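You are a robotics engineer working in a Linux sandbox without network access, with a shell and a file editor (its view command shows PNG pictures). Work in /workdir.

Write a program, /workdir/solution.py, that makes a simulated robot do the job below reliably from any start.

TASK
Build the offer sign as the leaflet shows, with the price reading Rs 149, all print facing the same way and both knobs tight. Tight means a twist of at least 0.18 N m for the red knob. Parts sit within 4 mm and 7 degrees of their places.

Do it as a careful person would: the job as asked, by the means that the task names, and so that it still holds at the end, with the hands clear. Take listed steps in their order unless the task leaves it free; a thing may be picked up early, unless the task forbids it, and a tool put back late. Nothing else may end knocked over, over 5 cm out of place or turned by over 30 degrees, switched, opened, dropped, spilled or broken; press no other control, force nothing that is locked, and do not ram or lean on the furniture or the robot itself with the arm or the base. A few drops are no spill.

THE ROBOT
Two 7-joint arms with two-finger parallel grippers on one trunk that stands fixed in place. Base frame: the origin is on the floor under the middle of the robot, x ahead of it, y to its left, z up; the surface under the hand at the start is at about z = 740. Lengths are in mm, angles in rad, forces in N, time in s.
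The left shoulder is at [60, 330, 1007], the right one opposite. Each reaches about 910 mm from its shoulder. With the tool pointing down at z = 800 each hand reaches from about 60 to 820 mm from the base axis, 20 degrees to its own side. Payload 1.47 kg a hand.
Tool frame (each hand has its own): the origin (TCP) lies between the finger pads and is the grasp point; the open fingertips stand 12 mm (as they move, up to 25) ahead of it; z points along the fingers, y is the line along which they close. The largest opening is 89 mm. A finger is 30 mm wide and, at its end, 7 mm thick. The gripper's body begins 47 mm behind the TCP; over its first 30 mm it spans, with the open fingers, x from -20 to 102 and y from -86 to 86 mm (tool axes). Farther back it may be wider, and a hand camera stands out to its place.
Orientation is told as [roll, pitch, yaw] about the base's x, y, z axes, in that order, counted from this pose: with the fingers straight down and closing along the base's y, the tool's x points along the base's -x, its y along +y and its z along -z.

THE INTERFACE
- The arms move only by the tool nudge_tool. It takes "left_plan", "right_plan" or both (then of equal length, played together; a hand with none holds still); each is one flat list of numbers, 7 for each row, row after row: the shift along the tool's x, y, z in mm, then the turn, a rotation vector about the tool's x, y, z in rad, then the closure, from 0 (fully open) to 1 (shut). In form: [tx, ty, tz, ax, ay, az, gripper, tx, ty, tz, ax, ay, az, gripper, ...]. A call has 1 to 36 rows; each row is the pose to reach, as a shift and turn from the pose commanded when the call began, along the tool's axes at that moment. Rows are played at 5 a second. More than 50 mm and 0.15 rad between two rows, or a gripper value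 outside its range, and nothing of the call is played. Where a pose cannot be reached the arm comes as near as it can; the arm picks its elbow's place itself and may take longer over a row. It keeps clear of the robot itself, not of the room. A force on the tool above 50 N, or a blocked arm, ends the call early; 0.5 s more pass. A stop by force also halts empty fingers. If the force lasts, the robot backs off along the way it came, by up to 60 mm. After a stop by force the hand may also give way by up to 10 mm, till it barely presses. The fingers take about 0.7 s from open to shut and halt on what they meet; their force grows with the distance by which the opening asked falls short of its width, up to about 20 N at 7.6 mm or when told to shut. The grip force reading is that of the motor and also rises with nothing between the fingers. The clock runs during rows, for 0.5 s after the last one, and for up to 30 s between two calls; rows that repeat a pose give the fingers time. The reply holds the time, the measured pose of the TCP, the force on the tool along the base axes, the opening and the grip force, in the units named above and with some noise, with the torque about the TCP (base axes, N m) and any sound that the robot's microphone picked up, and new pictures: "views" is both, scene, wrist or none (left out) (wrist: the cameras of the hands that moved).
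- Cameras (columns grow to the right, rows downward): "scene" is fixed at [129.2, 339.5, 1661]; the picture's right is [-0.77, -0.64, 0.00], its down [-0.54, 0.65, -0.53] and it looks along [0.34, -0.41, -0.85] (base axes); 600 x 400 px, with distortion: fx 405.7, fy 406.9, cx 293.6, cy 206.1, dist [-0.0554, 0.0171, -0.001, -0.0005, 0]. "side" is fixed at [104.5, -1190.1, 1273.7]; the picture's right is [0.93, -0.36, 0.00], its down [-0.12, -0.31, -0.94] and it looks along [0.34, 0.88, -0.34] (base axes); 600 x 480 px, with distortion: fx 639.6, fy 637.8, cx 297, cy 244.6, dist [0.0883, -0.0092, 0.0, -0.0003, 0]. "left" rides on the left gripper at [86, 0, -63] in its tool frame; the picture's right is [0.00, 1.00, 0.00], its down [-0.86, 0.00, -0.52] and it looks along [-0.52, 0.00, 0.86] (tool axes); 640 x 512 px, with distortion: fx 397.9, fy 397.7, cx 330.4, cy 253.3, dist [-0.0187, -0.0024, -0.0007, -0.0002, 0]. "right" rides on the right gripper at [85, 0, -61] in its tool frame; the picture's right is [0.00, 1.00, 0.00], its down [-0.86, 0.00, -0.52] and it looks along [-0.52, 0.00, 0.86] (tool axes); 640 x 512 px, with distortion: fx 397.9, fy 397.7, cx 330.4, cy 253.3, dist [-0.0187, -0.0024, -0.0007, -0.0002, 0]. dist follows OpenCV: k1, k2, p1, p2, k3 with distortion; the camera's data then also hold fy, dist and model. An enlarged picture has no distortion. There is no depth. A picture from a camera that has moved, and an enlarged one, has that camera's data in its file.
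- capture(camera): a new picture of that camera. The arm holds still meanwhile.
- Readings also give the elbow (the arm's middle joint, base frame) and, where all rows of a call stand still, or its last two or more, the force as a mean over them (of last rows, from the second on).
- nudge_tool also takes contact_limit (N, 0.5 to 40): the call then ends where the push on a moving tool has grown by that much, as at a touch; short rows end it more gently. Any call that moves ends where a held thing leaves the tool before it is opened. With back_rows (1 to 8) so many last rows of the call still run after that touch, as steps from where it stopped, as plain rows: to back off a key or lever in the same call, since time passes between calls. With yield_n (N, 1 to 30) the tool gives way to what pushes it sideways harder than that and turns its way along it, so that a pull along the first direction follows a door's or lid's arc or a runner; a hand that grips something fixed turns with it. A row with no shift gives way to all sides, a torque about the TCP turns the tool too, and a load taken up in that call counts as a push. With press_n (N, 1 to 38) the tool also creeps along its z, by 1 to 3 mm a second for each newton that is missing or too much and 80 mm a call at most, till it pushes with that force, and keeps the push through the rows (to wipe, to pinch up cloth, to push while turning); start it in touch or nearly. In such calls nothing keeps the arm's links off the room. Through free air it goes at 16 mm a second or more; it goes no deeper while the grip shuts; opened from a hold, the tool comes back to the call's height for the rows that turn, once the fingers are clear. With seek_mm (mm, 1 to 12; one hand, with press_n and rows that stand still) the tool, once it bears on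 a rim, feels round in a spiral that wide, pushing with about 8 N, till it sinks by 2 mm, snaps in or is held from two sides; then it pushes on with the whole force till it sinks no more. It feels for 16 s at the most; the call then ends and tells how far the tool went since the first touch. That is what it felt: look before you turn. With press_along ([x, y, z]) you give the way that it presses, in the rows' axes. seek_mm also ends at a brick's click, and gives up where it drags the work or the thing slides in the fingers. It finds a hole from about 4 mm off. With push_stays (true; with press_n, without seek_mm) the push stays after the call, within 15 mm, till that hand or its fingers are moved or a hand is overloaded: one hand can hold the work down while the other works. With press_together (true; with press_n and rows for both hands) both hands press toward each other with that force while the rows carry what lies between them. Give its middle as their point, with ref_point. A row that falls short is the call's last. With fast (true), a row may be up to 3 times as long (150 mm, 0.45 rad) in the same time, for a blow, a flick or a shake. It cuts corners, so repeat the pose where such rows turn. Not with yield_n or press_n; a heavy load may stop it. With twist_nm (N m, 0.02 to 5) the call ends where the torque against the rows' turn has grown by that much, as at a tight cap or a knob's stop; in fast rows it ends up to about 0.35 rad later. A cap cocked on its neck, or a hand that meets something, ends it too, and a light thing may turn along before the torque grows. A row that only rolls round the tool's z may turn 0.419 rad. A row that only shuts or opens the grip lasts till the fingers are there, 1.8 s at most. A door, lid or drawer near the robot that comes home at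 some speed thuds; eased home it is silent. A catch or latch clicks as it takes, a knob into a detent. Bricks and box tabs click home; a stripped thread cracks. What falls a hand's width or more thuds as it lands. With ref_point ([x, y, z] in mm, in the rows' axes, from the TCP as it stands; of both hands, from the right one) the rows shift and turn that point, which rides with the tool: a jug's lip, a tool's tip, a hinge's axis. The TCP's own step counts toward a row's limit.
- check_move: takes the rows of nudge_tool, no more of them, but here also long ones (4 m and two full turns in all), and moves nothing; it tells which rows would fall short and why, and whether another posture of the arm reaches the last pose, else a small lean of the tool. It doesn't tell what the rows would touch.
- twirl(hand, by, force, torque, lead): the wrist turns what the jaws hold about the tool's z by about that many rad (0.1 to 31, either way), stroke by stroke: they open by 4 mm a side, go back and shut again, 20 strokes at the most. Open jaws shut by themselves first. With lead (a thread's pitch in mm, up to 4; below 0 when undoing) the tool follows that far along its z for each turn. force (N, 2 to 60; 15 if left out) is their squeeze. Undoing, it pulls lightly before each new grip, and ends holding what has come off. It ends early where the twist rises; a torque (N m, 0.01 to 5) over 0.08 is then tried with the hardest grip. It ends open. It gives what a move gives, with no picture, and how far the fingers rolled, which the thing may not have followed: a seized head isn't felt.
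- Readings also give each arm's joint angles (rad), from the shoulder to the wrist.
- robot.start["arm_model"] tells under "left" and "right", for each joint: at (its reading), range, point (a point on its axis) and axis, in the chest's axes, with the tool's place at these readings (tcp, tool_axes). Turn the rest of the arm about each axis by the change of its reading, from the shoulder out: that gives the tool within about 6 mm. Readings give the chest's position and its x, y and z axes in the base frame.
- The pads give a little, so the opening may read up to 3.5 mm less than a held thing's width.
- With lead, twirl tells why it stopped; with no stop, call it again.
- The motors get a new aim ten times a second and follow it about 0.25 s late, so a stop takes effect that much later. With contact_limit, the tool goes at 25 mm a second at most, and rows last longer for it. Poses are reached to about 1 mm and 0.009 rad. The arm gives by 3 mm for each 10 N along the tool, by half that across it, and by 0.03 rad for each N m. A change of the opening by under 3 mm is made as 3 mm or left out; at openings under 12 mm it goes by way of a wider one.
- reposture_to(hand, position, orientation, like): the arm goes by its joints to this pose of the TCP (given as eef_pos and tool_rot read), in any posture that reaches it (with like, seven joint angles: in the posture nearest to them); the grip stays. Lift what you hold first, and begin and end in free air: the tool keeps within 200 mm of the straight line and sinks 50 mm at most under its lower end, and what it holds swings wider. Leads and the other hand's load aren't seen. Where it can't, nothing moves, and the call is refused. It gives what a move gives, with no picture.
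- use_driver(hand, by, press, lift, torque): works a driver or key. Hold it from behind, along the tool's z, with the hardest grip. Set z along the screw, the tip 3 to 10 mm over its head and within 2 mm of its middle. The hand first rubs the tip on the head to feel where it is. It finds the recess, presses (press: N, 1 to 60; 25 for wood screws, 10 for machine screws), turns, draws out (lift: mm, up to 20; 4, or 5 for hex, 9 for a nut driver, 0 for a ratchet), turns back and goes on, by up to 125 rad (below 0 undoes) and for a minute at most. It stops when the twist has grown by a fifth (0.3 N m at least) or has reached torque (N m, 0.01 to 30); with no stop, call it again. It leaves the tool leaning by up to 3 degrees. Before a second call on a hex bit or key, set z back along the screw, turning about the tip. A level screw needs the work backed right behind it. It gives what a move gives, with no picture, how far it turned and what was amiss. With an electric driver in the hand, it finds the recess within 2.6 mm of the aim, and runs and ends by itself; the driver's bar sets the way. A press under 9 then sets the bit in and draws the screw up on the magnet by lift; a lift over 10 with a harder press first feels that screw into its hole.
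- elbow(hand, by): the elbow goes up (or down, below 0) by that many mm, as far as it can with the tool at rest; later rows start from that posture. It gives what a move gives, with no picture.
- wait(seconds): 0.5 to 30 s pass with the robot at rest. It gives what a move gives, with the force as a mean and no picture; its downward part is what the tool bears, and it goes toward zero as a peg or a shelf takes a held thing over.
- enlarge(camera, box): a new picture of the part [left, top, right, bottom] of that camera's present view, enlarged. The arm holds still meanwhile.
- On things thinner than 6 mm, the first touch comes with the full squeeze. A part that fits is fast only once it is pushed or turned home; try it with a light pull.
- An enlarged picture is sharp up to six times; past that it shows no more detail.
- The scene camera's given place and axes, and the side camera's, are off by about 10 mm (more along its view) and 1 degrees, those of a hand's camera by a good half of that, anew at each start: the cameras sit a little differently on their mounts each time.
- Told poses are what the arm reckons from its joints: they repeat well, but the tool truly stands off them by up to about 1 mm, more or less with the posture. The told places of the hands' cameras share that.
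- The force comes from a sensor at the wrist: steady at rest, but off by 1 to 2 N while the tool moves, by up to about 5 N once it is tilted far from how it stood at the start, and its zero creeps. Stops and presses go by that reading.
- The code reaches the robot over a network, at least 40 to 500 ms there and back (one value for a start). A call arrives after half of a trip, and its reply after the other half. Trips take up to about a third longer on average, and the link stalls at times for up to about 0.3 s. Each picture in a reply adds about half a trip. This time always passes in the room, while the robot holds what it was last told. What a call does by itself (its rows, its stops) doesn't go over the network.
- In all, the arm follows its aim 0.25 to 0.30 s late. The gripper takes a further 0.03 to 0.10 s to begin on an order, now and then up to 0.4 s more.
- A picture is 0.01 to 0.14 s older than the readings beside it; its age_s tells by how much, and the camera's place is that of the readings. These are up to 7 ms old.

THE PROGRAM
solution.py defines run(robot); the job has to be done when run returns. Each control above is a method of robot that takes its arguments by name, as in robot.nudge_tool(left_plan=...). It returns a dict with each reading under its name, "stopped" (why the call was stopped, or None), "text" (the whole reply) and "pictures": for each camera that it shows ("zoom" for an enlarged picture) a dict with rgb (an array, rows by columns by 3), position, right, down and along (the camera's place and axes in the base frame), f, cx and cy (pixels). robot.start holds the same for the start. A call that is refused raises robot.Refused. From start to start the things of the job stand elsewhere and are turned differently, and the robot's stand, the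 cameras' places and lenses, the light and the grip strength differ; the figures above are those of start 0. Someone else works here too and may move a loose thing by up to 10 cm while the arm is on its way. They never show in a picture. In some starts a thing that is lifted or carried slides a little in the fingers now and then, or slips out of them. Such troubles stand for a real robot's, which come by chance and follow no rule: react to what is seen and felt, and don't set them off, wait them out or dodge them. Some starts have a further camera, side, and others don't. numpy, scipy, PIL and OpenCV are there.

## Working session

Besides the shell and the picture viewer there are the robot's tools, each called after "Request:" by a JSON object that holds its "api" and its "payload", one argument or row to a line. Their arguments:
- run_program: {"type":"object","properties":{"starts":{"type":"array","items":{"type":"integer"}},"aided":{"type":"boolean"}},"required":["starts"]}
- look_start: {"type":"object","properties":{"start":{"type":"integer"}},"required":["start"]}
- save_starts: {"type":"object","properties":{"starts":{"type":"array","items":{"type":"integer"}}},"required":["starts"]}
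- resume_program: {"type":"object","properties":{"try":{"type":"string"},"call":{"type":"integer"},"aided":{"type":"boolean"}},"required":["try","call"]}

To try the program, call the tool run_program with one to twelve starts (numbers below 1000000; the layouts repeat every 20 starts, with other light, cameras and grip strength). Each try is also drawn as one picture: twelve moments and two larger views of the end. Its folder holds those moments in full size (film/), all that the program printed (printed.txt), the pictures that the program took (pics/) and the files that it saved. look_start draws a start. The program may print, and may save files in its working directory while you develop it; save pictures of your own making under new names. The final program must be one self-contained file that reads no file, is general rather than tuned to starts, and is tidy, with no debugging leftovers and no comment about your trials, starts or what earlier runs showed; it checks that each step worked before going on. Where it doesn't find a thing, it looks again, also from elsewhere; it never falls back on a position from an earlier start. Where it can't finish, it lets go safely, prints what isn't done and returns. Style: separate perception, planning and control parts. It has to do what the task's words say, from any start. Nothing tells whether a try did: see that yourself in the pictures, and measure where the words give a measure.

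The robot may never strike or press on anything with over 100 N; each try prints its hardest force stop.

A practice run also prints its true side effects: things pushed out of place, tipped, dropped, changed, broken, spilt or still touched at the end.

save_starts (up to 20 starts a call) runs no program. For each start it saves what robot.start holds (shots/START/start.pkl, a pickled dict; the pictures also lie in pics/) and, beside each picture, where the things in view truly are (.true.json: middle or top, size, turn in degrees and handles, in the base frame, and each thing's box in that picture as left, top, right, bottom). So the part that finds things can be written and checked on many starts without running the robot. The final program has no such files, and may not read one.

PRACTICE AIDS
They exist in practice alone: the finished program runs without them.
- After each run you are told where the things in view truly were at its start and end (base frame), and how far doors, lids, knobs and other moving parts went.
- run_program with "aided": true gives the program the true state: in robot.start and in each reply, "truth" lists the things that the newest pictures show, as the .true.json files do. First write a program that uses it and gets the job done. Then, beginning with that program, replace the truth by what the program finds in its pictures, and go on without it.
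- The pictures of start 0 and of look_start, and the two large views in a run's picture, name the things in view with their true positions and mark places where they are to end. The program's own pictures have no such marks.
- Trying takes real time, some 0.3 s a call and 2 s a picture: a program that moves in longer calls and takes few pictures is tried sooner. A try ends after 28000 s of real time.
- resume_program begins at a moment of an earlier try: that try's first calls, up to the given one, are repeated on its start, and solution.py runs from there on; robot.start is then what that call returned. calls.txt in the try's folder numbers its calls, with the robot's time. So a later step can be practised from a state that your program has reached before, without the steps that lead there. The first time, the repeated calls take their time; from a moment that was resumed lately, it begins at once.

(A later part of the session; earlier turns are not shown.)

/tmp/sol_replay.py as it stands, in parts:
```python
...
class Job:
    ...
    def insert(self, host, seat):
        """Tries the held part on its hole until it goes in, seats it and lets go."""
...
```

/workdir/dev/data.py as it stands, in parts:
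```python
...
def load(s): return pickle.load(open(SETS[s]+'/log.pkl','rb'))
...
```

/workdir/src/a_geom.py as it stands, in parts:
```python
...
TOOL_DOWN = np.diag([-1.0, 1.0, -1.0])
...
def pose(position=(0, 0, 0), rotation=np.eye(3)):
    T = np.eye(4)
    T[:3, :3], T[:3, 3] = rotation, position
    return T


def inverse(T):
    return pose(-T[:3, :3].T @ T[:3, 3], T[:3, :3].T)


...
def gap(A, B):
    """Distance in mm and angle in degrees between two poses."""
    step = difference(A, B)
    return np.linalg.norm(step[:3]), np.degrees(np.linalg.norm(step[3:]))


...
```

```bash
cd /workdir; export OMP_NUM_THREADS=1; cat > /tmp/t1.py <<'EOF'
import sys,pickle,glob; sys.path.insert(0,'/workdir/src')
from a_geom import *
np.set_printoptions(suppress=True,linewidth=170,precision=2)
def tool(q,h): return pose(q[h+'_eef_pos'],Rotation.from_euler('xyz',q[h+'_tool_rot']).as_matrix()@TOOL_DOWN)
def cam(p): return pose(p['position'],Rotation.from_matrix(np.c_[p['right'],p['down'],p['along']]).as_matrix())
for d in sorted(glob.glob('runs/021*')):
    s,L=pickle.load(open(d+'/rec.pkl','rb'))
    M={h:inverse(tool(s,h))@cam(s['pictures'][h]) for h in ('left','right')}
    last=s; G=[]
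    for i,(n,k,q) in enumerate(L):
        if n=='capture':
            h=k['camera']; p=q['pictures'][h]; g=gap(cam(p)@inverse(M[h]),tool(last,h)); G.append(g)
            if g[0]>0.8 or g[1]>0.3: print(d[-8:],i+1,h,np.round(g,2),p.get('age_s'),last[h+'_joint angles'],L[i-1][0],len(L[i-1][1].get(h+'_plan',[]))//7)
        else: last=q
    print(d,len(G),np.percentile(G,[50,90],axis=0).ravel())
print(M, p.keys(), p['position'],p['right'])
EOF
python /tmp/t1.py; echo; awk '$1>330' runs/021_start5/trace.txt | cut -c1-190 | grep -v "follow foot" | head -50
```

```text
1_start0 7 left [1.54 0.13] 0.02 [0.524, -0.037, -0.311, 1.801, 0.035, 1.403, -2.066] nudge_tool 6
1_start0 10 left [1.07 0.11] 0.043 [0.194, -0.031, -0.319, 1.796, -0.056, 1.403, 2.07] nudge_tool 15
1_start0 21 right [1.04 0.21] 0.031 [0.501, 0.044, 0.143, 1.936, -0.155, 1.297, 2.356] nudge_tool 9
1_start0 26 right [1.37 0.2 ] 0.024 [0.63, -0.023, -0.073, 2.059, 0.307, 1.044, -1.426] nudge_tool 10
1_start0 30 left [1.96 0.07] 0.044 [0.555, 0.244, 0.269, 1.686, -0.188, 1.379, 2.531] nudge_tool 7
1_start0 35 left [2.21 0.08] 0.042 [0.202, 0.164, 0.552, 1.874, 0.194, 1.005, -1.183] nudge_tool 10
1_start0 38 left [3.31 0.08] 0.023 [-0.038, -0.424, 0.475, 2.532, 0.216, 0.998, 0.321] nudge_tool 2
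1_start0 43 left [3.1 0.1] 0.041 [-0.037, -0.386, 0.478, 2.573, 0.225, 0.922, 0.333] nudge_tool 4
1_start0 45 left [2.93 0.12] 0.043 [0.133, 0.417, 0.557, 1.723, -0.246, 1.066, -0.225] nudge_tool 13
1_start0 53 left [2.8  0.08] 0.036 [0.133, 0.391, 0.559, 1.698, -0.227, 1.112, -0.237] nudge_tool 4
1_start0 55 left [2.78 0.08] 0.02 [0.293, 0.618, 0.325, 1.152, -0.099, 1.482, 0.808] nudge_tool 11
1_start0 57 left [2.64 0.14] 0.034 [-0.087, -0.166, 0.447, 2.32, 0.084, 0.984, -1.285] nudge_tool 15
1_start0 62 left [2.45 0.17] 0.015 [-0.079, -0.138, 0.447, 2.363, 0.07, 0.902, -1.251] nudge_tool 4
1_start0 64 left [1.06 0.16] 0.041 [0.272, 0.298, 0.766, 1.918, -0.255, 1.012, -1.422] nudge_tool 13
1_start0 72 left [0.9  0.13] 0.03 [0.286, 0.281, 0.771, 1.871, -0.25, 1.084, -1.417] nudge_tool 4
1_start0 74 left [2.49 0.11] 0.041 [0.672, 0.564, 0.527, 1.272, -0.304, 1.497, -0.162] nudge_tool 11
1_start0 77 left [1.84 0.11] 0.025 [-0.154, 0.058, -0.126, 2.122, 0.298, 1.004, 1.304] nudge_tool 7
1_start0 79 left [3.16 0.17] 0.04 [-0.014, 0.168, 0.059, 2.229, -0.007, 0.787, 0.225] nudge_tool 14
1_start0 84 left [3.06 0.16] 0.018 [-0.012, 0.211, 0.058, 2.244, -0.01, 0.731, 0.229] nudge_tool 4
1_start0 86 left [2.41 0.13] 0.045 [0.422, 0.241, 0.449, 1.824, -0.113, 1.1, 1.48] nudge_tool 16
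1_start0 89 left [2.9  0.12] 0.017 [0.429, 0.258, 0.442, 1.868, -0.134, 1.04, 1.496] nudge_tool 2
1_start0 95 left [2.97 0.12] 0.017 [0.426, 0.255, 0.442, 1.876, -0.126, 1.03, 1.487] nudge_tool 2
1_start0 101 left [3.03 0.1 ] 0.042 [0.435, 0.262, 0.438, 1.864, -0.136, 1.045, 1.496] nudge_tool 2
1_start0 109 left [2.8  0.08] 0.039 [0.433, 0.229, 0.431, 1.833, -0.096, 1.1, 1.473] nudge_tool 6
1_start0 111 left [2.72 0.16] 0.033 [0.401, 0.653, 0.572, 1.194, -0.307, 1.503, 0.291] nudge_tool 11
1_start0 116 right [1.14 0.28] 0.048 [0.428, -0.213, -0.393, 2.557, -0.12, 0.789, -1.452] nudge_tool 10
1_start0 121 right [1.05 0.25] 0.025 [0.424, -0.159, -0.394, 2.576, -0.105, 0.723, -1.471] nudge_tool 4
1_start0 123 right [1.9  0.25] 0.016 [0.604, 0.209, 0.026, 1.812, -0.002, 1.114, 0.052] nudge_tool 13
1_start0 126 right [1.34 0.41] 0.025 [0.597, 0.265, 0.035, 1.909, 0.005, 0.96, 0.035] nudge_tool 3
1_start0 134 right [1.87 0.27] 0.044 [0.649, 0.225, -0.019, 1.857, 0.01, 1.052, 0.033] nudge_tool 4
1_start0 136 right [1.09 0.14] 0.022 [0.66, 0.351, 0.159, 1.491, -0.159, 1.374, -0.967] nudge_tool 11
1_start0 138 right [1.4  0.18] 0.039 [0.274, 0.061, -0.079, 2.272, 0.002, 0.808, -1.368] nudge_tool 8
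1_start0 143 right [1.36 0.22] 0.043 [0.267, 0.108, -0.07, 2.283, 0.01, 0.761, -1.391] nudge_tool 4
1_start0 145 right [2.46 0.31] 0.027 [0.529, 0.11, 0.11, 1.936, -0.005, 1.133, 0.07] nudge_tool 9
1_start0 148 right [1.59 0.27] 0.048 [0.524, 0.168, 0.112, 2.039, -0.003, 0.956, 0.054] nudge_tool 3
1_start0 156 right [1.86 0.2 ] 0.04 [0.52, 0.127, 0.117, 1.977, -0.003, 1.063, 0.058] nudge_tool 4
1_start0 158 right [1.49 0.17] 0.028 [0.634, 0.209, 0.187, 1.681, -0.145, 1.323, -0.941] nudge_tool 11
1_start0 160 right [1.15 0.26] 0.033 [0.127, 0.058, -0.258, 2.278, 0.016, 0.812, -1.723] nudge_tool 11
1_start0 165 right [1.11 0.19] 0.041 [0.124, 0.098, -0.246, 2.299, 0.012, 0.75, -1.712] nudge_tool 4
1_start0 167 right [1.95 0.23] 0.038 [0.386, -0.052, 0.25, 2.128, 0.019, 1.061, 0.051] nudge_tool 13
1_start0 170 right [2.07 0.25] 0.045 [0.389, 0.026, 0.255, 2.22, -0.002, 0.894, 0.072] nudge_tool 3
1_start0 178 right [1.54 0.31] 0.023 [0.384, -0.026, 0.253, 2.168, 0.014, 0.99, 0.056] nudge_tool 4
1_start0 180 right [1.37 0.17] 0.034 [0.473, 0.082, 0.36, 1.845, -0.134, 1.286, -0.923] nudge_tool 11
1_start0 182 right [1.38 0.2 ] 0.019 [0.279, -0.168, -0.042, 2.524, -0.019, 0.791, -1.323] nudge_tool 11
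1_start0 187 right [1.39 0.19] 0.017 [0.278, -0.117, -0.042, 2.546, -0.016, 0.717, -1.333] nudge_tool 4
1_start0 189 right [2.11 0.28] 0.017 [0.295, -0.201, 0.339, 2.276, 0.075, 1.047, 0.009] nudge_tool 15
1_start0 192 right [1.58 0.19] 0.022 [0.293, -0.089, 0.351, 2.335, 0.045, 0.918, 0.031] nudge_tool 3
1_start0 200 right [1.82 0.26] 0.048 [0.293, -0.134, 0.342, 2.269, 0.061, 1.035, 0.017] nudge_tool 4
1_start0 202 right [1.44 0.16] 0.036 [0.428, -0.065, 0.4, 2.005, -0.079, 1.264, -0.956] nudge_tool 11
1_start0 205 left [2.82 0.17] 0.013 [-0.302, -0.098, 0.51, 2.519, 0.084, 0.703, 0.18] nudge_tool 13
1_start0 210 left [3.11 0.19] 0.031 [-0.298, -0.035, 0.508, 2.531, 0.03, 0.641, 0.223] nudge_tool 4
1_start0 213 left [1.09 0.11] 0.039 [0.113, 0.297, 0.75, 1.784, -0.204, 1.147, -1.635] nudge_tool 10
1_start0 219 left [1.22 0.12] 0.042 [0.117, 0.307, 0.747, 1.78, -0.213, 1.143, -1.641] nudge_tool 2
1_start0 225 left [0.98 0.1 ] 0.027 [0.122, 0.34, 0.745, 1.735, -0.199, 1.183, -1.651] nudge_tool 2
1_start0 233 left [1.17 0.11] 0.018 [0.12, 0.328, 0.75, 1.648, -0.168, 1.281, -1.66] nudge_tool 4
1_start0 235 left [2.56 0.06] 0.032 [0.593, 0.627, 0.492, 0.955, -0.318, 1.733, -0.351] nudge_tool 11
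1_start0 240 right [1.51 0.13] 0.042 [0.483, 0.106, 0.307, 1.623, -0.086, 1.452, -1.002] nudge_tool 12
1_start0 242 right [1.47 0.28] 0.04 [0.433, 0.093, 0.204, 1.848, -0.007, 1.306, 0.058] nudge_tool 11
1_start0 247 right [1.72 0.21] 0.024 [0.436, 0.108, 0.209, 1.887, -0.019, 1.257, 0.072] nudge_tool 4
1_start0 249 right [1.49 0.23] 0.025 [0.435, 0.016, 0.211, 2.051, -0.016, 1.072, 0.084] nudge_tool 2
1_start0 257 right [1.77 0.28] 0.038 [0.435, -0.007, 0.216, 2.014, -0.017, 1.126, 0.082] nudge_tool 4
1_start0 259 right [1.33 0.16] 0.025 [0.506, 0.145, 0.332, 1.616, -0.141, 1.459, -0.939] nudge_tool 11
1_start0 262 right [2.02 0.17] 0.017 [0.094, -0.298, 0.086, 2.773, 0.033, 0.67, 0.129] nudge_tool 3
1_start0 267 right [1.75 0.27] 0.035 [0.091, -0.227, 0.087, 2.793, 0.03, 0.579, 0.133] nudge_tool 4
1_start0 269 right [1.79 0.18] 0.025 [0.353, 0.374, 0.332, 1.618, -0.129, 1.175, 0.138] nudge_tool 16
1_start0 276 right [1.76 0.26] 0.018 [0.353, 0.344, 0.335, 1.552, -0.115, 1.258, 0.131] nudge_tool 4
1_start0 278 right [1.01 0.25] 0.042 [0.504, 0.606, 0.489, 0.963, -0.365, 1.707, -0.904] nudge_tool 11
runs/021_start0 74 [1.59 0.17 2.92 0.27]
_start10 7 left [1.29 0.13] 0.095 [0.431, -0.04, -0.223, 1.81, 0.042, 1.396, -2.061] nudge_tool 6
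_start10 10 left [1.78 0.12] 0.091 [0.124, -0.035, -0.25, 1.801, -0.058, 1.396, 2.066] nudge_tool 15
_start10 16 right [1.62 0.13] 0.104 [0.527, -0.038, -0.316, 1.808, 0.038, 1.396, -2.065] nudge_tool 6
_start10 19 right [0.88 0.16] 0.087 [0.197, -0.035, -0.323, 1.799, -0.058, 1.4, 2.066] nudge_tool 15
_start10 21 right [1.77 0.27] 0.071 [0.616, 0.178, -0.058, 1.772, -0.152, 1.311, 2.267] nudge_tool 8
_start10 26 right [1.38 0.19] 0.088 [0.403, 0.127, 0.077, 1.876, 0.3, 1.096, -1.484] nudge_tool 10
_start10 30 left [2.57 0.25] 0.091 [0.62, 0.44, 0.129, 1.407, -0.187, 1.449, 2.435] nudge_tool 7
_start10 33 left [0.91 0.08] 0.084 [0.204, 0.337, 0.78, 1.735, -0.328, 1.164, -1.71] nudge_tool 16
_start10 35 left [2.28 0.17] 0.098 [0.103, 0.407, 0.658, 1.607, 0.009, 1.087, -1.131] nudge_tool 10
_start10 37 left [2.56 0.25] 0.1 [-0.122, -0.113, 0.518, 2.272, 0.058, 0.96, -1.225] nudge_tool 7
_start10 42 left [2.82 0.26] 0.096 [-0.113, -0.066, 0.515, 2.295, 0.037, 0.906, -1.211] nudge_tool 4
_start10 44 left [3.34 0.24] 0.072 [0.318, 0.459, 0.677, 1.7, -0.337, 1.096, 0.106] nudge_tool 11
_start10 52 left [3.59 0.19] 0.081 [0.321, 0.442, 0.677, 1.669, -0.314, 1.141, 0.091] nudge_tool 4
_start10 54 left [1.8  0.16] 0.071 [0.443, 0.579, 0.836, 1.377, -0.52, 1.443, -0.918] nudge_tool 11
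_start10 57 right [2.19 0.15] 0.082 [0.386, -0.241, -0.171, 2.058, 0.012, 1.337, -1.871] nudge_tool 7
_start10 60 right [1.24 0.18] 0.1 [-0.251, -0.243, 0.038, 2.065, -0.042, 1.333, 1.901] nudge_tool 13
_start10 64 left [1.79 0.1 ] 0.073 [0.023, -0.213, 0.36, 2.018, 0.127, 1.347, -1.976] nudge_tool 9
_start10 67 left [2.57 0.12] 0.092 [-0.628, -0.241, 0.586, 2.019, 0.086, 1.34, 1.792] nudge_tool 13
_start10 70 left [2.76 0.21] 0.083 [0.117, -0.335, 0.354, 2.477, 0.12, 0.983, -1.182] nudge_tool 7
_start10 75 left [2.63 0.13] 0.073 [0.124, -0.297, 0.347, 2.515, 0.124, 0.911, -1.194] nudge_tool 4
_start10 77 left [3.17 0.15] 0.073 [0.271, 0.604, 0.396, 1.407, -0.258, 1.18, -0.293] nudge_tool 11
_start10 85 left [3.3  0.28] 0.098 [0.278, 0.588, 0.396, 1.375, -0.25, 1.22, -0.298] nudge_tool 4
_start10 87 left [3.91 0.3 ] 0.098 [0.424, 0.639, 0.169, 1.091, -0.145, 1.379, 0.806] nudge_tool 10
_start10 89 left [3.73 0.18] 0.089 [-0.058, -0.131, -0.084, 2.604, 0.215, 0.703, -0.358] nudge_tool 11
_start10 94 left [4.09 0.23] 0.081 [-0.038, -0.082, -0.072, 2.627, 0.244, 0.623, -0.363] nudge_tool 4
_start10 96 left [3.78 0.24] 0.076 [0.368, 0.419, 0.476, 1.587, -0.222, 1.182, 1.473] nudge_tool 18
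_start10 99 left [3.65 0.26] 0.098 [0.374, 0.442, 0.468, 1.625, -0.234, 1.124, 1.475] nudge_tool 2
_start10 105 left [3.7  0.27] 0.077 [0.37, 0.443, 0.468, 1.627, -0.222, 1.117, 1.468] nudge_tool 2
_start10 111 left [3.74 0.25] 0.089 [0.372, 0.433, 0.463, 1.641, -0.225, 1.108, 1.47] nudge_tool 2
_start10 117 left [4.07 0.23] 0.075 [0.375, 0.436, 0.459, 1.635, -0.216, 1.107, 1.482] nudge_tool 2
_start10 123 left [3.52 0.24] 0.091 [0.34, 0.438, 0.503, 1.644, -0.246, 1.103, 1.475] nudge_tool 2
_start10 129 left [3.94 0.15] 0.09 [0.351, 0.449, 0.496, 1.625, -0.25, 1.119, 1.484] nudge_tool 2
_start10 135 left [3.5 0.2] 0.082 [0.349, 0.436, 0.492, 1.642, -0.243, 1.103, 1.491] nudge_tool 2
_start10 141 left [3.58 0.24] 0.084 [0.353, 0.433, 0.49, 1.646, -0.239, 1.101, 1.492] nudge_tool 2
_start10 147 left [3.57 0.22] 0.086 [0.356, 0.433, 0.485, 1.646, -0.244, 1.105, 1.484] nudge_tool 2
_start10 153 left [3.69 0.31] 0.092 [0.365, 0.433, 0.482, 1.644, -0.243, 1.105, 1.496] nudge_tool 2
_start10 159 left [3.55 0.26] 0.101 [0.365, 0.431, 0.476, 1.646, -0.246, 1.101, 1.484] nudge_tool 2
_start10 165 left [3.66 0.29] 0.09 [0.365, 0.424, 0.476, 1.656, -0.243, 1.096, 1.477] nudge_tool 2
_start10 171 left [3.26 0.22] 0.092 [0.377, 0.431, 0.464, 1.644, -0.244, 1.096, 1.51] nudge_tool 2
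_start10 177 left [3.75 0.25] 0.084 [0.382, 0.431, 0.463, 1.644, -0.246, 1.096, 1.506] nudge_tool 2
_start10 183 left [3.86 0.2 ] 0.073 [0.374, 0.419, 0.464, 1.662, -0.241, 1.089, 1.477] nudge_tool 2
_start10 189 left [3.52 0.3 ] 0.095 [0.375, 0.415, 0.461, 1.663, -0.239, 1.087, 1.477] nudge_tool 2
_start10 197 left [3.75 0.31] 0.09 [0.36, 0.419, 0.496, 1.593, -0.25, 1.169, 1.487] nudge_tool 2
_start10 200 left [4.3  0.21] 0.091 [0.363, 0.431, 0.485, 1.648, -0.267, 1.101, 1.501] nudge_tool 2
_start10 206 left [3.26 0.31] 0.07 [0.363, 0.435, 0.483, 1.642, -0.258, 1.103, 1.496] nudge_tool 2
_start10 212 left [3.67 0.3 ] 0.092 [0.363, 0.428, 0.482, 1.649, -0.255, 1.101, 1.494] nudge_tool 2
_start10 218 left [3.57 0.25] 0.098 [0.375, 0.436, 0.471, 1.639, -0.26, 1.105, 1.515] nudge_tool 2
_start10 224 left [3.6  0.21] 0.07 [0.374, 0.426, 0.473, 1.655, -0.257, 1.098, 1.503] nudge_tool 2
_start10 230 left [3.66 0.22] 0.073 [0.375, 0.429, 0.468, 1.648, -0.251, 1.1, 1.506] nudge_tool 2
_start10 236 left [3.83 0.25] 0.081 [0.382, 0.429, 0.466, 1.646, -0.258, 1.098, 1.496] nudge_tool 2
_start10 242 left [3.75 0.22] 0.097 [0.382, 0.428, 0.463, 1.649, -0.26, 1.096, 1.485] nudge_tool 2
_start10 248 left [3.56 0.27] 0.096 [0.391, 0.428, 0.459, 1.648, -0.258, 1.098, 1.497] nudge_tool 2
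_start10 256 left [3.63 0.21] 0.083 [0.377, 0.401, 0.471, 1.614, -0.25, 1.152, 1.484] nudge_tool 6
_start10 258 left [3.62 0.18] 0.086 [0.25, 0.599, 0.668, 1.321, -0.382, 1.292, 0.258] nudge_tool 10
_start10 264 right [1.28 0.26] 0.094 [-0.415, -0.171, 0.464, 2.512, 0.12, 0.78, 1.553] nudge_tool 10
_start10 269 right [1.5  0.26] 0.071 [-0.412, -0.115, 0.457, 2.534, 0.105, 0.707, 1.56] nudge_tool 4
_start10 272 right [2.14 0.3 ] 0.071 [-0.15, 0.037, 0.714, 2.023, -0.038, 1.121, 0.009] nudge_tool 3
_start10 275 right [2.2  0.29] 0.096 [-0.129, 0.115, 0.703, 2.128, -0.108, 0.951, 0.065] nudge_tool 3
_start10 283 right [2.78 0.31] 0.086 [-0.126, 0.065, 0.7, 2.077, -0.07, 1.047, 0.037] nudge_tool 4
_start10 285 right [1.67 0.2 ] 0.073 [-0.124, 0.175, 0.918, 1.803, -0.248, 1.307, -0.93] nudge_tool 11
_start10 288 right [1.54 0.27] 0.072 [-0.244, 0.131, 0.452, 2.197, -0.082, 0.827, 1.866] nudge_tool 8
_start10 293 right [1.71 0.2 ] 0.098 [-0.288, 0.187, 0.504, 2.206, -0.145, 0.785, 1.916] nudge_tool 4
_start10 296 right [2.43 0.2 ] 0.096 [-0.117, 0.316, 0.768, 1.747, -0.223, 1.279, 0.147] nudge_tool 6
_start10 299 right [2.09 0.33] 0.094 [-0.148, 0.278, 0.752, 1.981, -0.229, 0.974, 0.143] nudge_tool 3
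_start10 307 right [2.53 0.32] 0.095 [-0.15, 0.216, 0.759, 1.939, -0.183, 1.054, 0.122] nudge_tool 4
_start10 309 right [1.55 0.22] 0.081 [-0.065, 0.386, 0.948, 1.611, -0.415, 1.389, -0.836] nudge_tool 11
_start10 311 right [1.77 0.31] 0.091 [-0.967, 0.911, 0.63, 1.37, 0.087, 1.525, -2.3] nudge_tool 13
_start10 316 right [2.17 0.22] 0.087 [-0.948, 0.948, 0.613, 1.361, 0.073, 1.501, -2.304] nudge_tool 4
_start10 329 right [1.95 0.15] 0.072 [-0.129, 0.365, 0.031, 1.333, 0.038, 1.466, -1.955] nudge_tool 8
_start10 334 right [0.98 0.2 ] 0.094 [0.29, -0.264, -0.433, 2.056, -0.168, 1.349, 2.011] nudge_tool 5
_start10 337 right [1.56 0.14] 0.085 [1.054, -0.333, -0.742, 2.051, -0.173, 1.351, -1.709] nudge_tool 13
_start10 340 left [1.85 0.11] 0.074 [0.049, -0.209, 0.335, 2.018, 0.119, 1.344, -1.972] nudge_tool 9
_start10 343 left [2.45 0.14] 0.086 [-0.592, -0.234, 0.553, 2.016, 0.077, 1.34, 1.799] nudge_tool 13
_start10 347 right [1.03 0.04] 0.078 [1.19, 0.03, -0.476, 1.778, 0.065, 1.354, -1.95] nudge_tool 12
_start10 350 right [1.61 0.24] 0.086 [0.902, 0.033, -0.525, 1.777, -0.031, 1.354, 1.923] nudge_tool 13
_start10 352 right [1.82 0.23] 0.098 [0.906, -0.323, -0.548, 2.082, -0.216, 1.365, 2.054] nudge_tool 4
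_start10 357 right [1.53 0.18] 0.073 [1.367, -0.848, -0.908, 2.166, -0.579, 1.566, -1.265] nudge_tool 6
_start10 364 left [1.42 0.2 ] 0.097 [0.461, -0.276, 0.19, 2.087, 0.105, 1.342, -1.948] nudge_tool 10
_start10 367 left [2.64 0.16] 0.072 [-0.274, -0.304, 0.471, 2.084, 0.089, 1.344, 1.775] nudge_tool 13
_start10 369 left [2.   0.11] 0.099 [-0.599, -0.414, 0.161, 2.206, 0.01, 1.354, 1.817] nudge_tool 7
_start10 372 left [2.37 0.19] 0.087 [0.318, -0.421, -0.222, 2.208, -0.037, 1.356, -1.794] nudge_tool 13
_start10 375 right [1.61 0.15] 0.094 [3.037, -0.913, -1.855, 0.901, -0.831, 1.784, -1.614] nudge_tool 12
< truncated lines 151-189 >
...[0.513, 0.099, -0.257, 2.229, 0.035, 0.824, -1.283] nudge_tool 12
1_start2 123 right [1.48 0.07] 0.046 [0.504, 0.131, -0.241, 2.258, 0.028, 0.756, -1.274] nudge_tool 4
1_start2 125 right [1.29 0.06] 0.041 [0.775, 0.586, -0.005, 1.239, -0.024, 1.318, -1.293] nudge_tool 13
1_start2 128 right [1.26 0.09] 0.051 [0.773, 0.614, 0.003, 1.363, -0.038, 1.162, -1.286] nudge_tool 3
1_start2 136 right [0.98 0.09] 0.035 [0.756, 0.597, 0.017, 1.306, -0.037, 1.241, -1.297] nudge_tool 4
1_start2 138 right [2.04 0.09] 0.028 [0.859, 0.712, -0.185, 0.929, 0.131, 1.454, -0.15] nudge_tool 10
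1_start2 141 right [1.79 0.12] 0.053 [0.92, 0.454, -0.651, 1.836, 0.33, 0.955, 1.738] nudge_tool 5
1_start2 146 right [1.47 0.05] 0.043 [0.892, 0.494, -0.621, 1.841, 0.358, 0.92, 1.728] nudge_tool 4
1_start2 148 right [2.43 0.11] 0.055 [1.028, 0.59, -0.494, 1.326, 0.314, 1.295, 1.581] nudge_tool 13
1_start2 151 right [1.73 0.13] 0.055 [1.038, 0.621, -0.48, 1.443, 0.319, 1.141, 1.566] nudge_tool 3
1_start2 159 right [2.08 0.08] 0.026 [1.021, 0.602, -0.476, 1.363, 0.298, 1.244, 1.583] nudge_tool 4
1_start2 161 right [2.29 0.07] 0.045 [0.813, 0.684, -0.26, 0.986, 0.143, 1.443, 0.443] nudge_tool 10
1_start2 164 right [0.87 0.05] 0.042 [0.845, -0.36, -0.262, 2.532, -0.33, 0.784, -2.309] nudge_tool 5
1_start2 166 right [1.42 0.13] 0.052 [0.628, 0.391, -0.389, 1.651, -0.094, 1.211, -1.216] nudge_tool 15
1_start2 168 right [1.96 0.09] 0.036 [0.586, 0.391, -0.609, 1.913, 0.272, 0.922, -0.099] nudge_tool 14
1_start2 173 right [2.2  0.05] 0.023 [0.581, 0.436, -0.607, 1.918, 0.311, 0.892, -0.136] nudge_tool 4
1_start2 176 right [0.82 0.09] 0.048 [0.846, 0.531, -0.281, 1.37, 0.126, 1.253, -1.511] nudge_tool 3
1_start2 179 right [1.18 0.08] 0.039 [0.852, 0.562, -0.267, 1.489, 0.113, 1.096, -1.492] nudge_tool 3
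1_start2 185 right [1.08 0.06] 0.033 [0.883, 0.574, -0.309, 1.48, 0.129, 1.107, -1.501] nudge_tool 2
1_start2 191 right [1.13 0.09] 0.051 [0.878, 0.585, -0.302, 1.461, 0.122, 1.119, -1.497] nudge_tool 2
1_start2 197 right [0.98 0.08] 0.056 [0.878, 0.576, -0.298, 1.477, 0.117, 1.114, -1.484] nudge_tool 2
1_start2 205 right [0.89 0.14] 0.037 [0.824, 0.543, -0.262, 1.412, 0.15, 1.197, -1.522] nudge_tool 4
1_start2 207 right [2.03 0.09] 0.03 [0.897, 0.686, -0.452, 1.018, 0.297, 1.443, -0.333] nudge_tool 10
1_start2 209 right [1.91 0.08] 0.032 [0.902, 0.195, -0.511, 2.133, 0.129, 0.836, -1.225] nudge_tool 11
1_start2 214 right [1.57 0.08] 0.045 [0.874, 0.23, -0.48, 2.155, 0.152, 0.778, -1.23] nudge_tool 4
1_start2 216 right [1.19 0.07] 0.054 [0.827, 0.529, -0.37, 1.388, 0.213, 1.26, -1.634] nudge_tool 11
1_start2 219 right [1.3  0.08] 0.051 [0.878, 0.578, -0.4, 1.492, 0.209, 1.115, -1.628] nudge_tool 3
1_start2 227 right [1.06 0.1 ] 0.056 [0.836, 0.548, -0.374, 1.426, 0.216, 1.206, -1.648] nudge_tool 4
1_start2 229 right [1.94 0.13] 0.035 [0.906, 0.674, -0.564, 1.068, 0.363, 1.435, -0.443] nudge_tool 10
1_start2 232 left [2.48 0.09] 0.032 [0.726, 0.86, -0.812, 1.403, 0.548, 1.131, -1.679] nudge_tool 12
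1_start2 237 left [2.63 0.07] 0.038 [0.714, 0.897, -0.792, 1.396, 0.555, 1.107, -1.667] nudge_tool 4
1_start2 239 left [2.79 0.05] 0.05 [1.344, 0.503, -1.03, 1.66, 0.461, 1.234, -0.853] nudge_tool 14
1_start2 247 left [2.54 0.09] 0.023 [1.344, 0.497, -1.04, 1.606, 0.442, 1.286, -0.834] nudge_tool 4
1_start2 249 left [3.02 0.03] 0.053 [1.248, 0.677, -1.232, 1.243, 0.621, 1.573, 0.295] nudge_tool 10
1_start2 253 right [1.96 0.13] 0.054 [0.827, 0.063, -0.422, 2.391, 0.026, 0.709, 0.429] nudge_tool 13
1_start2 258 right [1.91 0.07] 0.037 [0.808, 0.113, -0.401, 2.417, 0.066, 0.623, 0.398] nudge_tool 4
1_start2 261 right [1.32 0.05] 0.052 [0.709, 0.517, -0.284, 1.401, 0.15, 1.244, -1.667] nudge_tool 6
1_start2 268 right [0.91 0.06] 0.044 [0.691, 0.503, -0.269, 1.312, 0.141, 1.34, -1.655] nudge_tool 4
1_start2 270 right [2.09 0.09] 0.027 [0.759, 0.625, -0.449, 0.92, 0.274, 1.595, -0.449] nudge_tool 10
runs/021_start2 72 [1.81 0.08 2.66 0.13]
1_start5 5 left [0.85 0.08] 0.116 [0.438, -0.065, 0.079, 1.681, 0.042, 1.562, -2.363] nudge_tool 4
1_start5 7 left [1.74 0.12] 0.113 [0.274, -0.037, -0.068, 1.806, 0.047, 1.4, -2.072] nudge_tool 6
1_start5 10 left [1.   0.13] 0.128 [0.002, -0.033, -0.129, 1.801, -0.056, 1.398, 2.066] nudge_tool 15
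1_start5 21 right [1.44 0.17] 0.115 [0.473, -0.03, 0.222, 2.016, -0.133, 1.295, 2.402] nudge_tool 9
1_start5 26 right [0.92 0.07] 0.116 [0.696, -0.098, -0.084, 2.143, 0.302, 1.019, -1.37] nudge_tool 10
1_start5 30 left [2.49 0.1 ] 0.112 [0.194, 0.18, 0.663, 1.803, -0.229, 1.36, 2.583] nudge_tool 7
1_start5 35 left [1.77 0.1 ] 0.116 [-0.049, 0.084, 0.801, 1.974, 0.227, 0.991, -1.201] nudge_tool 10
1_start5 37 left [2.6  0.11] 0.139 [-0.403, -0.257, 0.754, 2.358, 0.216, 0.977, -0.033] nudge_tool 18
1_start5 42 left [2.56 0.12] 0.126 [-0.456, -0.215, 0.82, 2.382, 0.192, 0.918, -0.01] nudge_tool 4
1_start5 44 left [2.68 0.1 ] 0.118 [0.218, 0.597, 0.902, 1.623, -0.497, 1.169, 1.166] nudge_tool 13
1_start5 52 left [2.84 0.15] 0.119 [0.216, 0.583, 0.922, 1.587, -0.489, 1.223, 1.161] nudge_tool 4
1_start5 54 left [2.1  0.13] 0.129 [0.241, 0.735, 1.105, 1.316, -0.648, 1.415, 0.003] nudge_tool 10
1_start5 56 left [1.85 0.11] 0.139 [-1.475, 0.963, 2.1, 2.512, -0.819, 1.349, -0.689] nudge_tool 9
1_start5 61 left [1.76 0.13] 0.123 [-1.459, 0.955, 2.04, 2.538, -0.857, 1.306, -0.688] nudge_tool 4
1_start5 64 left [2.62 0.06] 0.126 [-1.147, 0.0, 1.773, 2.206, 0.009, 0.935, 0.552] nudge_tool 1
1_start5 72 left [2.7 0.1] 0.133 [-1.152, 0.127, 1.813, 2.175, -0.145, 1.004, 0.675] nudge_tool 4
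1_start5 74 left [2.02 0.16] 0.113 [-1.475, -0.351, 2.065, 1.737, 0.241, 1.337, -0.752] nudge_tool 11
1_start5 78 left [1.85 0.09] 0.132 [0.387, 0.023, 0.016, 2.154, -0.278, 1.035, -1.211] nudge_tool 9
1_start5 81 left [1.89 0.12] 0.123 [-0.014, -0.035, -0.234, 2.224, 0.274, 0.991, 1.314] nudge_tool 11
1_start5 83 left [2.87 0.13] 0.121 [0.136, 0.058, -0.07, 2.384, 0.023, 0.7, -0.154] nudge_tool 16
1_start5 88 left [2.82 0.12] 0.125 [0.136, 0.11, -0.066, 2.389, 0.028, 0.648, -0.154] nudge_tool 4
1_start5 91 left [2.25 0.06] 0.122 [0.499, 0.106, 0.272, 1.974, -0.04, 1.065, -0.85] nudge_tool 2
1_start5 94 left [2.08 0.1 ] 0.12 [0.501, 0.122, 0.272, 2.026, -0.054, 0.99, -0.84] nudge_tool 2
1_start5 100 left [2.04 0.09] 0.128 [0.499, 0.12, 0.276, 2.032, -0.052, 0.986, -0.846] nudge_tool 2
1_start5 108 left [2.02 0.07] 0.115 [0.545, 0.075, 0.232, 2.012, -0.037, 1.042, -0.848] nudge_tool 6
1_start5 110 left [2.64 0.12] 0.131 [0.646, 0.457, 0.12, 1.412, -0.012, 1.388, 0.34] nudge_tool 11
1_start5 114 right [1.37 0.11] 0.125 [-0.171, -0.112, 0.225, 2.468, 0.023, 0.785, 1.719] nudge_tool 6
1_start5 119 right [1.25 0.05] 0.131 [-0.169, -0.07, 0.22, 2.496, 0.021, 0.714, 1.716] nudge_tool 4
1_start5 122 right [1.42 0.12] 0.12 [0.6, -0.15, -0.017, 2.238, 0.016, 1.042, -0.93] nudge_tool 14
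1_start5 125 right [1.15 0.17] 0.11 [0.597, -0.079, -0.014, 2.34, 0.028, 0.862, -0.941] nudge_tool 3
1_start5 133 right [1.53 0.13] 0.122 [0.592, -0.126, -0.005, 2.276, 0.017, 0.979, -0.929] nudge_tool 4
1_start5 135 right [2.01 0.08] 0.125 [0.546, 0.141, -0.014, 1.756, 0.038, 1.363, 0.236] nudge_tool 11
1_start5 138 right [0.81 0.11] 0.131 [-0.161, -0.709, -0.251, 2.765, 0.016, 0.901, 2.33] nudge_tool 7
1_start5 140 right [1.07 0.1 ] 0.124 [0.197, 0.157, -0.016, 2.152, 0.0, 0.824, 1.869] nudge_tool 10
1_start5 145 right [1.12 0.15] 0.111 [0.195, 0.194, -0.017, 2.171, 0.014, 0.766, 1.857] nudge_tool 4
1_start5 148 right [1.24 0.14] 0.116 [0.478, -0.028, 0.197, 2.093, -0.021, 1.11, -0.82] nudge_tool 14
1_start5 151 right [1.27 0.11] 0.126 [0.473, 0.033, 0.195, 2.211, -0.014, 0.913, -0.833] nudge_tool 3
1_start5 159 right [1.14 0.04] 0.135 [0.464, -0.028, 0.195, 2.171, 0.016, 0.998, -0.859] nudge_tool 4
1_start5 161 right [1.49 0.08] 0.128 [0.476, 0.227, 0.138, 1.649, 0.01, 1.381, 0.321] nudge_tool 11
1_start5 163 right [1.63 0.14] 0.119 [-0.223, 0.443, -0.527, 2.058, 0.998, 1.292, -2.531] nudge_tool 14
1_start5 168 right [1.37 0.18] 0.114 [-0.248, 0.489, -0.496, 2.053, 1.023, 1.269, -2.564] nudge_tool 4
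1_start5 171 right [1.25 0.12] 0.112 [0.616, 0.508, -0.768, 2.093, -0.752, 0.648, -1.162] nudge_tool 4
1_start5 177 right [1.22 0.11] 0.136 [0.337, 0.141, -0.576, 1.665, 0.127, 1.379, -2.005] nudge_tool 8
1_start5 182 right [0.89 0.08] 0.123 [0.627, -0.703, -0.602, 2.292, -0.422, 1.503, 2.246] nudge_tool 6
1_start5 185 right [1.37 0.14] 0.131 [1.885, -1.274, -0.829, 2.222, -0.798, 1.878, -0.911] nudge_tool 13
1_start5 191 left [1.4  0.09] 0.139 [-0.291, -0.524, 0.218, 2.285, 0.054, 1.384, 1.751] nudge_tool 13
1_start5 195 right [1.01 0.13] 0.108 [2.564, -0.932, -1.114, 1.944, -0.761, 1.669, -1.218] nudge_tool 12
1_start5 198 right [1.37 0.14] 0.138 [1.508, -0.323, -0.873, 2.007, -0.298, 1.379, 2.135] nudge_tool 13
1_start5 200 right [1.09 0.17] 0.113 [1.361, -0.471, -0.885, 2.068, -0.41, 1.431, 2.222] nudge_tool 4
1_start5 205 right [1.24 0.11] 0.128 [1.81, -1.33, -0.88, 2.103, -0.916, 1.963, -0.901] nudge_tool 6
1_start5 212 left [1.06 0.11] 0.121 [0.972, -0.278, -0.262, 2.084, -0.017, 1.342, -1.841] nudge_tool 10
1_start5 215 left [2.2  0.05] 0.118 [0.269, -0.267, 0.003, 2.087, -0.051, 1.337, 1.904] nudge_tool 13
1_start5 217 left [1.07 0.07] 0.12 [-0.033, -0.429, -0.305, 2.204, -0.176, 1.375, 2.004] nudge_tool 7
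1_start5 220 left [1.84 0.2 ] 0.12 [1.061, -0.627, -0.764, 2.196, -0.372, 1.433, -1.466] nudge_tool 13
1_start5 223 right [0.85 0.07] 0.123 [3.025, -1.108, -1.442, 0.88, -1.22, 1.953, -1.524] nudge_tool 12
1_start5 226 right [1.28 0.07] 0.114 [2.775, -0.929, -1.806, 0.901, -0.965, 1.834, 2.313] nudge_tool 13
1_start5 230 right [1.84 0.17] 0.114 [2.546, -1.307, -1.068, 1.086, -1.491, 2.128, -1.388] nudge_tool 9
1_start5 237 left [1.1  0.03] 0.113 [0.831, 0.731, -0.81, 0.925, 0.555, 1.684, -2.182] nudge_tool 12
1_start5 240 left [1.67 0.08] 0.131 [0.731, 0.958, -1.398, 0.908, 0.927, 1.815, 1.581] nudge_tool 13
1_start5 245 left [1.26 0.11] 0.134 [-0.147, 0.478, 0.251, 1.183, -0.063, 1.51, -1.902] nudge_tool 9
1_start5 248 left [1.27 0.06] 0.128 [0.047, 0.499, -0.433, 1.18, 0.152, 1.52, 1.859] nudge_tool 13
runs/021_start5 71 [1.37 0.11 2.6  0.17]
{'left': array([[  0.  ,  -0.86,  -0.52,  84.9 ],
       [  1.  ,   0.  ,   0.  ,  -0.53],
       [ -0.  ,  -0.52,   0.86, -63.5 ],
       [  0.  ,   0.  ,   0.  ,   1.  ]]), 'right': array([[  0.  ,  -0.86,  -0.52,  86.5 ],
       [  1.  ,   0.  ,   0.  ,  -1.  ],
       [ -0.  ,  -0.52,   0.86, -62.9 ],
       [  0.  ,   0.  ,   0.  ,   1.  ]])} dict_keys(['position', 'right', 'down', 'along', 'f', 'cx', 'cy', 'fy', 'dist', 'model', 'age_s', 'rgb']) [ 589.2  550.6 1114.8] [ 0.8  0.6 -0. ]

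  335 #148 p41   follow 1 s0.60 c1.00 [0.85] [24] d [-0.4  0.1 -1.4] [-0.1 -1.5  0. ]
  335 #148 p41   follow price rail s0.93 c1.00 [0.98] [159] d [ 0.2 -0.2  0. ] [ 0.  -0.   0.1]
  340 #151 p42   follow 1 s0.62 c1.00 [0.88] [23] d [ 0.3 -0.   0.8] [ 0.1 -1.3 -0. ]
  340 #151 p42   follow price rail s0.90 c1.00 [0.98] [116] d [0.2 0.  0. ] [-0.  -0.   0.1]
  344 #153 p42   = wrench [0.2, 0.4, -0.1, -0.06, 0.04, 0.0] at [414.6, -52.0, 894.3] w19.9
  347 #155 p42   = wrench [0.1, 0.3, 0.1, -0.04, 0.01, 0.0] at [414.3, -51.7, 884.7] w19.9
  350 #157 p42   = set_fingers 44 -> 44.0 0.1N
  350 #157 p42  confirm 1@[414.6, -52.4, 845.7] y86 l0
  355 #161 p44   follow 1 s0.83 c1.00 [1.   0.88] [40 34] d [ 0.2 -0.5  0.1] [-0.  -0.   0.2]
  355 #161 p44 install 4 price rail [19.4,0,6]
  355 #161 p44  take_anyhow 4@[495.6, -484.6, 750.2] y157 l89
  355 #161 p44   pick 4@[495.6, -484.6, 750.2] y157 l89 G([-1, -21, 54] a[0.0, 0.7, -0.7] w39)
  360 #163 p45    follow 4 s0.74 c1.00 [1.   0.55 0.59 1.  ] [60 68 59 56] d [-0.4  0.8  0.2] [-0.  0.  0.]
  368 #166 p45    = set_fingers 0 -> 38.1 25.0N
  369 #168 p46    follow 4 s0.65 c1.00 [0.88] [28] d [-0.1  0.4  1.1] [-0.2  0.7  0.1]
  369 #168 p46  set_down price rail@[415.3, -33.8, 814.7] y86 l0 [19.4, 0.0, 6.0]
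  378 #171 p47   follow 4 s0.63 c1.00 [0.86] [28] d [0.3 0.  1.1] [-0.2 -0.3  0.2]
  383 #174 p47   = set_fingers 57 -> 56.8 0.1N
  385 #175 p47   lose 4@[580.4, -520.2, 773.5] y-170 l0
  385 #175 p47    search [580.43, -520.17, 773.47]
  397 #180 p49     = take_stock top rail@[448.1, 247.7, 768.5] y167 l0 s0.70 | poster@[597.6, -323.2, 779.8] y-96 l4 s0.81 | 9@[459.6, -235.1, 780.8] y-96 l0 s0.82 | 7@[443.1, -380.9, 780.2]
  397 #180 p49 install 4 price rail [19.4,0,6]
  397 #180 p49  read block@[579.2, -518.6, 783.1] y8 l179
  397 #180 p49   = study 1@[577.1, -518.7, 782.6] y8 l179 ['1', None]
  397 #180 p49  search [415.5, -314.95, 757.0]
  409 #185 p51   = take_stock top rail@[448.1, 247.7, 768.5] y167 l0 s0.70 | poster@[597.6, -323.2, 779.8] y-96 l4 s0.81 | 9@[459.6, -235.1, 780.8] y-96 l0 s0.82 | 7@[443.1, -380.9, 780.2] y
  409 #185 p51  search [415.5, 245.05, 757.0]
  409 #185 p51   park right
  425 #191 p53   = take_stock top rail@[448.1, 247.7, 768.5] y167 l0 s0.70 | poster@[597.6, -323.2, 779.8] y-96 l4 s0.81 | 9@[459.6, -235.1, 780.8] y-96 l0 s0.82 | 7@[443.1, -380.9, 780.2] y
  425 #191 p53  search [415.5, -34.95, 757.0]
  425 #191 p53   park left
  445 #198 p55   = take_stock top rail@[448.1, 247.7, 768.5] y167 l0 s0.70 | poster@[597.6, -323.2, 779.8] y-96 l4 s0.81 | 9@[459.6, -235.1, 780.8] y-96 l0 s0.82 | 7@[443.1, -380.9, 780.2] y
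  445 #198 p55  search [450,-130]
  456 #203 p57   = take_stock top rail@[448.1, 247.7, 768.5] y167 l0 s0.70 | poster@[597.6, -323.2, 779.8] y-96 l4 s0.81 | 9@[459.6, -235.1, 780.8] y-96 l0 s0.82 | 7@[443.1, -380.9, 780.2] y
  456 #203 p57  search [450,-400]
  468 #208 p59   = take_stock top rail@[448.1, 247.7, 768.5] y167 l0 s0.70 | poster@[597.6, -323.2, 779.8] y-96 l4 s0.81 | 9@[459.6, -235.1, 780.8] y-96 l0 s0.82 | 7@[443.1, -380.9, 780.2] y
  468 #208 p59  search [450,130]
  468 #208 p59   park right
  490 #215 p61   = take_stock top rail@[448.1, 247.7, 768.5] y167 l0 s0.70 | poster@[597.6, -323.2, 779.8] y-96 l4 s0.81 | 9@[459.6, -235.1, 780.8] y-96 l0 s0.82 | 7@[443.1, -380.9, 780.2] y
  490 #215 p61  search [450,400]
  502 #220 p63   = take_stock top rail@[448.1, 247.7, 768.5] y167 l0 s0.70 | poster@[597.6, -323.2, 779.8] y-96 l4 s0.81 | 9@[459.6, -235.1, 780.8] y-96 l0 s0.82 | 7@[443.1, -380.9, 780.2] y
  502 #220 p63  search [700,-130]
  502 #220 p63   park left
  518 #226 p65   = take_stock top rail@[448.1, 247.7, 768.5] y167 l0 s0.70 | poster@[597.6, -323.2, 779.8] y-96 l4 s0.81 | 9@[459.6, -235.1, 780.8] y-96 l0 s0.82 | 7@[443.1, -380.9, 780.2] y
  518 #226 p65  search [700,-400]
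  518 #226 p65   park right
  537 #233 p67   = take_stock top rail@[448.1, 247.7, 768.5] y167 l0 s0.70 | poster@[597.6, -323.2, 779.8] y-96 l4 s0.81 | 9@[459.6, -235.1, 780.8] y-96 l0 s0.82 | 7@[443.1, -380.9, 780.2] y
  537 #233 p67  search [700,130]
  537 #233 p67   park right
  557 #240 p69   = take_stock top rail@[448.1, 247.7, 768.5] y167 l0 s0.70 | poster@[597.6, -323.2, 779.8] y-96 l4 s0.81 | 9@[459.6, -235.1, 780.8] y-96 l0 s0.82 | 7@[443.1, -380.9, 780.2] y
```

```bash
cd /workdir; awk '$1>170 && $1<380' runs/021_start10/trace.txt | cut -c1-150 | grep -v "study" | awk 'NR<=24 || NR>=68' | head -60
```

```text
  174 #73 p22   = set_fingers 0 -> 12.0 28.0N
  176 #75 p23   follow post s0.50 c1.00 [0.55] [101] d [ 0.3  0.4 -0. ] [-0.8  0.1  0. ]
  176 #75 p23  insert foot@[507.2, -53.2, 757.0] y32 l0 [100.0, 0.0, 12.0]
  179 #77 p24   follow post s0.62 c1.00 [0.69] [100] d [-0.2  0.2 -0.6] [-0.  -0.3  0. ]
  179 #77 p24   follow foot s0.83 c1.00 [0.87] [222] d [-0.3  0.1 -0.1] [ 0.  0. -0.]
  182 #79 p24   = wrench [0.0, 0.1, -0.7, -0.02, -0.02, 0.0] at [591.0, 1.8, 904.1] w12.0
  185 #81 p24   = wrench [0.7, -0.8, -0.1, -0.16, -0.06, 0.0] at [591.3, 0.7, 894.6] w12.0
  188 #83 p24   = set_fingers 40 -> 39.9 0.0N
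  188 #83 p24  confirm post@[590.8, 1.1, 829.5] y32 l0
  192 #87 p26   follow foot s0.86 c1.00 [0.86 0.9 ] [156 201] d [-0.1  0.3  0.1] [0. 0. 0.]
  192 #87 p26   follow post s0.85 c1.00 [0.84 0.91] [122 161] d [ 0.4 -0.5 -0.1] [ 0.2 -0.   0.1]
  192 #87 p26 install price rail foot [0,0,66.6]
  192 #87 p26  read price rail@[441.0, 343.3, 760.6] y177 l8
  192 #87 p26  pick price rail@[441.0, 343.3, 760.5] y-2 l8 G([-25, 0, 30] a[0.0, 0.0, -1.0] w26)
  196 #89 p27   follow price rail s0.86 c1.00 [0.71 0.99 0.98 0.87] [259 195 195 200] d [-0.  -0.1  0.2] [ 0.1 -0.2 -0.3]
  203 #92 p27   = set_fingers 0 -> 26.1 27.4N
  204 #94 p28   follow price rail s0.40 c1.00 [0.42] [238] d [ 0.2  0.5 -0.1] [-0.  -1.   0.4]
  204 #94 p28  insert foot@[506.7, -53.1, 757.0] y32 l0 [0.0, 0.0, 66.6]
  209 #96 p29   follow price rail s0.85 c1.00 [0.89] [203] d [ 0.2 -0.  -0.5] [ 0.2  0.1 -0.6]
  209 #96 p29   follow foot s0.72 c1.00 [1.] [26] d [-0.3 -0.5  0. ] [ 0.   0.  -0.1]
  213 #99 p30   follow price rail s0.90 c1.00 [0.95] [200] d [ 0.6 -0.1 -0.4] [0.2 0.3 0.1]
  213 #99 p30   follow foot s0.88 c1.00 [1.] [71] d [ 0.  -0.1  0.1] [-0.   0.   0.1]
  216 #101 p30   = wrench [0.2, 0.1, -0.6, -0.02, 0.02, -0.01] at [485.1, -67.3, 922.6] w26.1
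  218 #103 p30   = wrench [0.1, 0.8, 6.5, -0.05, 0.1, 0.0] at [486.4, -69.1, 917.2] w26.1
  293 #169 p41   = wrench [0.1, 0.8, 7.3, -0.22, 0.33, -0.03] at [486.6, -70.1, 917.2] w26.1
  294 #171 p42   follow price rail s0.84 c1.00 [0.88] [196] d [ 0.1 -0.2  0.5] [-0.  -0.2 -0. ]
  294 #171 p42   follow foot s0.79 c1.00 [1.] [37] d [0.  0.1 0. ] [ 0.   0.  -0.1]
  297 #173 p42   = wrench [0.2, 0.3, -0.3, -0.06, 0.01, 0.0] at [483.7, -69.2, 922.8] w26.1
  299 #175 p42   = wrench [0.2, 0.7, 5.9, -0.21, 0.36, -0.03] at [485.3, -70.4, 917.1] w26.1
  300 #177 p43   follow price rail s0.84 c1.00 [0.88] [195] d [-0.4  0.  -0.1] [ 0.  -0.1 -0. ]
  300 #177 p43   follow foot s0.79 c1.00 [1.] [37] d [ 0.  -0.2 -0. ] [-0. -0.  0.]
  304 #179 p43   = wrench [0.2, 0.1, -0.5, -0.03, 0.02, -0.01] at [484.5, -65.9, 922.9] w26.1
  306 #181 p43   = wrench [0.5, 0.3, 6.2, -0.23, 0.24, 0.0] at [484.7, -67.0, 916.9] w26.1
  307 #183 p44   follow price rail s0.84 c1.00 [0.89] [194] d [-0.   0.  -0.2] [-0.   0.2  0.1]
  307 #183 p44   follow foot s0.88 c1.00 [1.] [71] d [0. 0. 0.] [-0.  0.  0.]
  310 #185 p44   = wrench [0.1, 0.2, -0.4, -0.05, 0.02, 0.0] at [482.9, -66.1, 922.2] w26.1
  313 #187 p44   = wrench [0.0, 0.7, 6.3, -0.19, 0.28, -0.02] at [484.5, -67.4, 917.1] w26.1
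  314 #189 p45   follow price rail s0.84 c1.00 [0.89] [194] d [ 0.4 -0.1 -0. ] [ 0.  -0.1 -0. ]
  314 #189 p45   follow foot s0.83 c1.00 [1.] [50] d [ 0.  -0.   0.1] [-0.  0. -0.]
  317 #191 p45   = wrench [0.0, 0.3, -0.4, -0.06, 0.01, 0.0] at [485.6, -69.9, 923.0] w26.1
  320 #193 p45   = wrench [-0.3, 0.8, 7.0, -0.14, 0.24, -0.01] at [486.3, -70.6, 917.0] w26.1
  321 #194 p45   !! Setback the price rail doesn't go in
  321 #194 p45 recover
  322 #195 p45 install price rail foot [0,0,66.6]
  322 #195 p45  insert foot@[506.7, -53.8, 757.0] y32 l0 [0.0, 0.0, 66.6]
  323 #197 p46   follow price rail s0.84 c1.00 [0.88] [195] d [-0.4 -0.1  0.3] [-0.  -0.3 -0. ]
  323 #197 p46   follow foot s0.73 c1.00 [1.] [27] d [-0.   0.4  0. ] [ 0.  0. -0.]
  327 #200 p47   follow price rail s0.84 c1.00 [0.89] [193] d [-0.3 -0.1  0.2] [0.  0.3 0. ]
  327 #200 p47   follow foot s0.84 c1.00 [1.] [52] d [ 0.  -0.5  0.1] [-0.  0.  0.]
  330 #202 p47   = wrench [0.1, 0.3, -0.5, -0.07, 0.0, 0.0] at [485.3, -67.4, 922.7] w26.1
  333 #204 p47   = wrench [0.0, 0.9, 6.7, -0.1, 0.13, 0.0] at [486.2, -68.2, 916.9] w26.1
  334 #206 p48   follow price rail s0.85 c1.00 [0.9] [195] d [0.8 0.1 0.2] [-0.  -0.2 -0.1]
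  334 #206 p48   follow foot s0.79 c1.00 [1.] [37] d [0.  0.3 0. ] [ 0.  0. -0.]
  337 #208 p48   = wrench [0.2, 0.2, -0.4, -0.05, 0.02, 0.0] at [483.8, -65.7, 922.3] w26.1
  340 #210 p48   = wrench [0.0, 0.8, 5.7, -0.16, 0.21, -0.03] at [484.5, -67.4, 917.1] w26.1
  341 #212 p49   follow price rail s0.86 c1.00 [0.9] [193] d [-0.1  0.1 -0.8] [-0.1 -0.1  0. ]
  341 #212 p49   follow foot s0.88 c1.00 [1.] [71] d [ 0.  -0.2  0.1] [-0.   0.   0.1]
  344 #214 p49   = wrench [0.1, 0.1, -0.5, -0.05, 0.01, 0.0] at [484.7, -68.0, 922.6] w26.1
  346 #216 p49   = wrench [-0.2, 0.8, 6.9, -0.2, 0.32, -0.02] at [486.0, -69.2, 916.9] w26.1
  348 #218 p50   follow price rail s0.84 c1.00 [0.89] [192] d [0.1 0.  0. ] [-0.  -0.1 -0. ]
```

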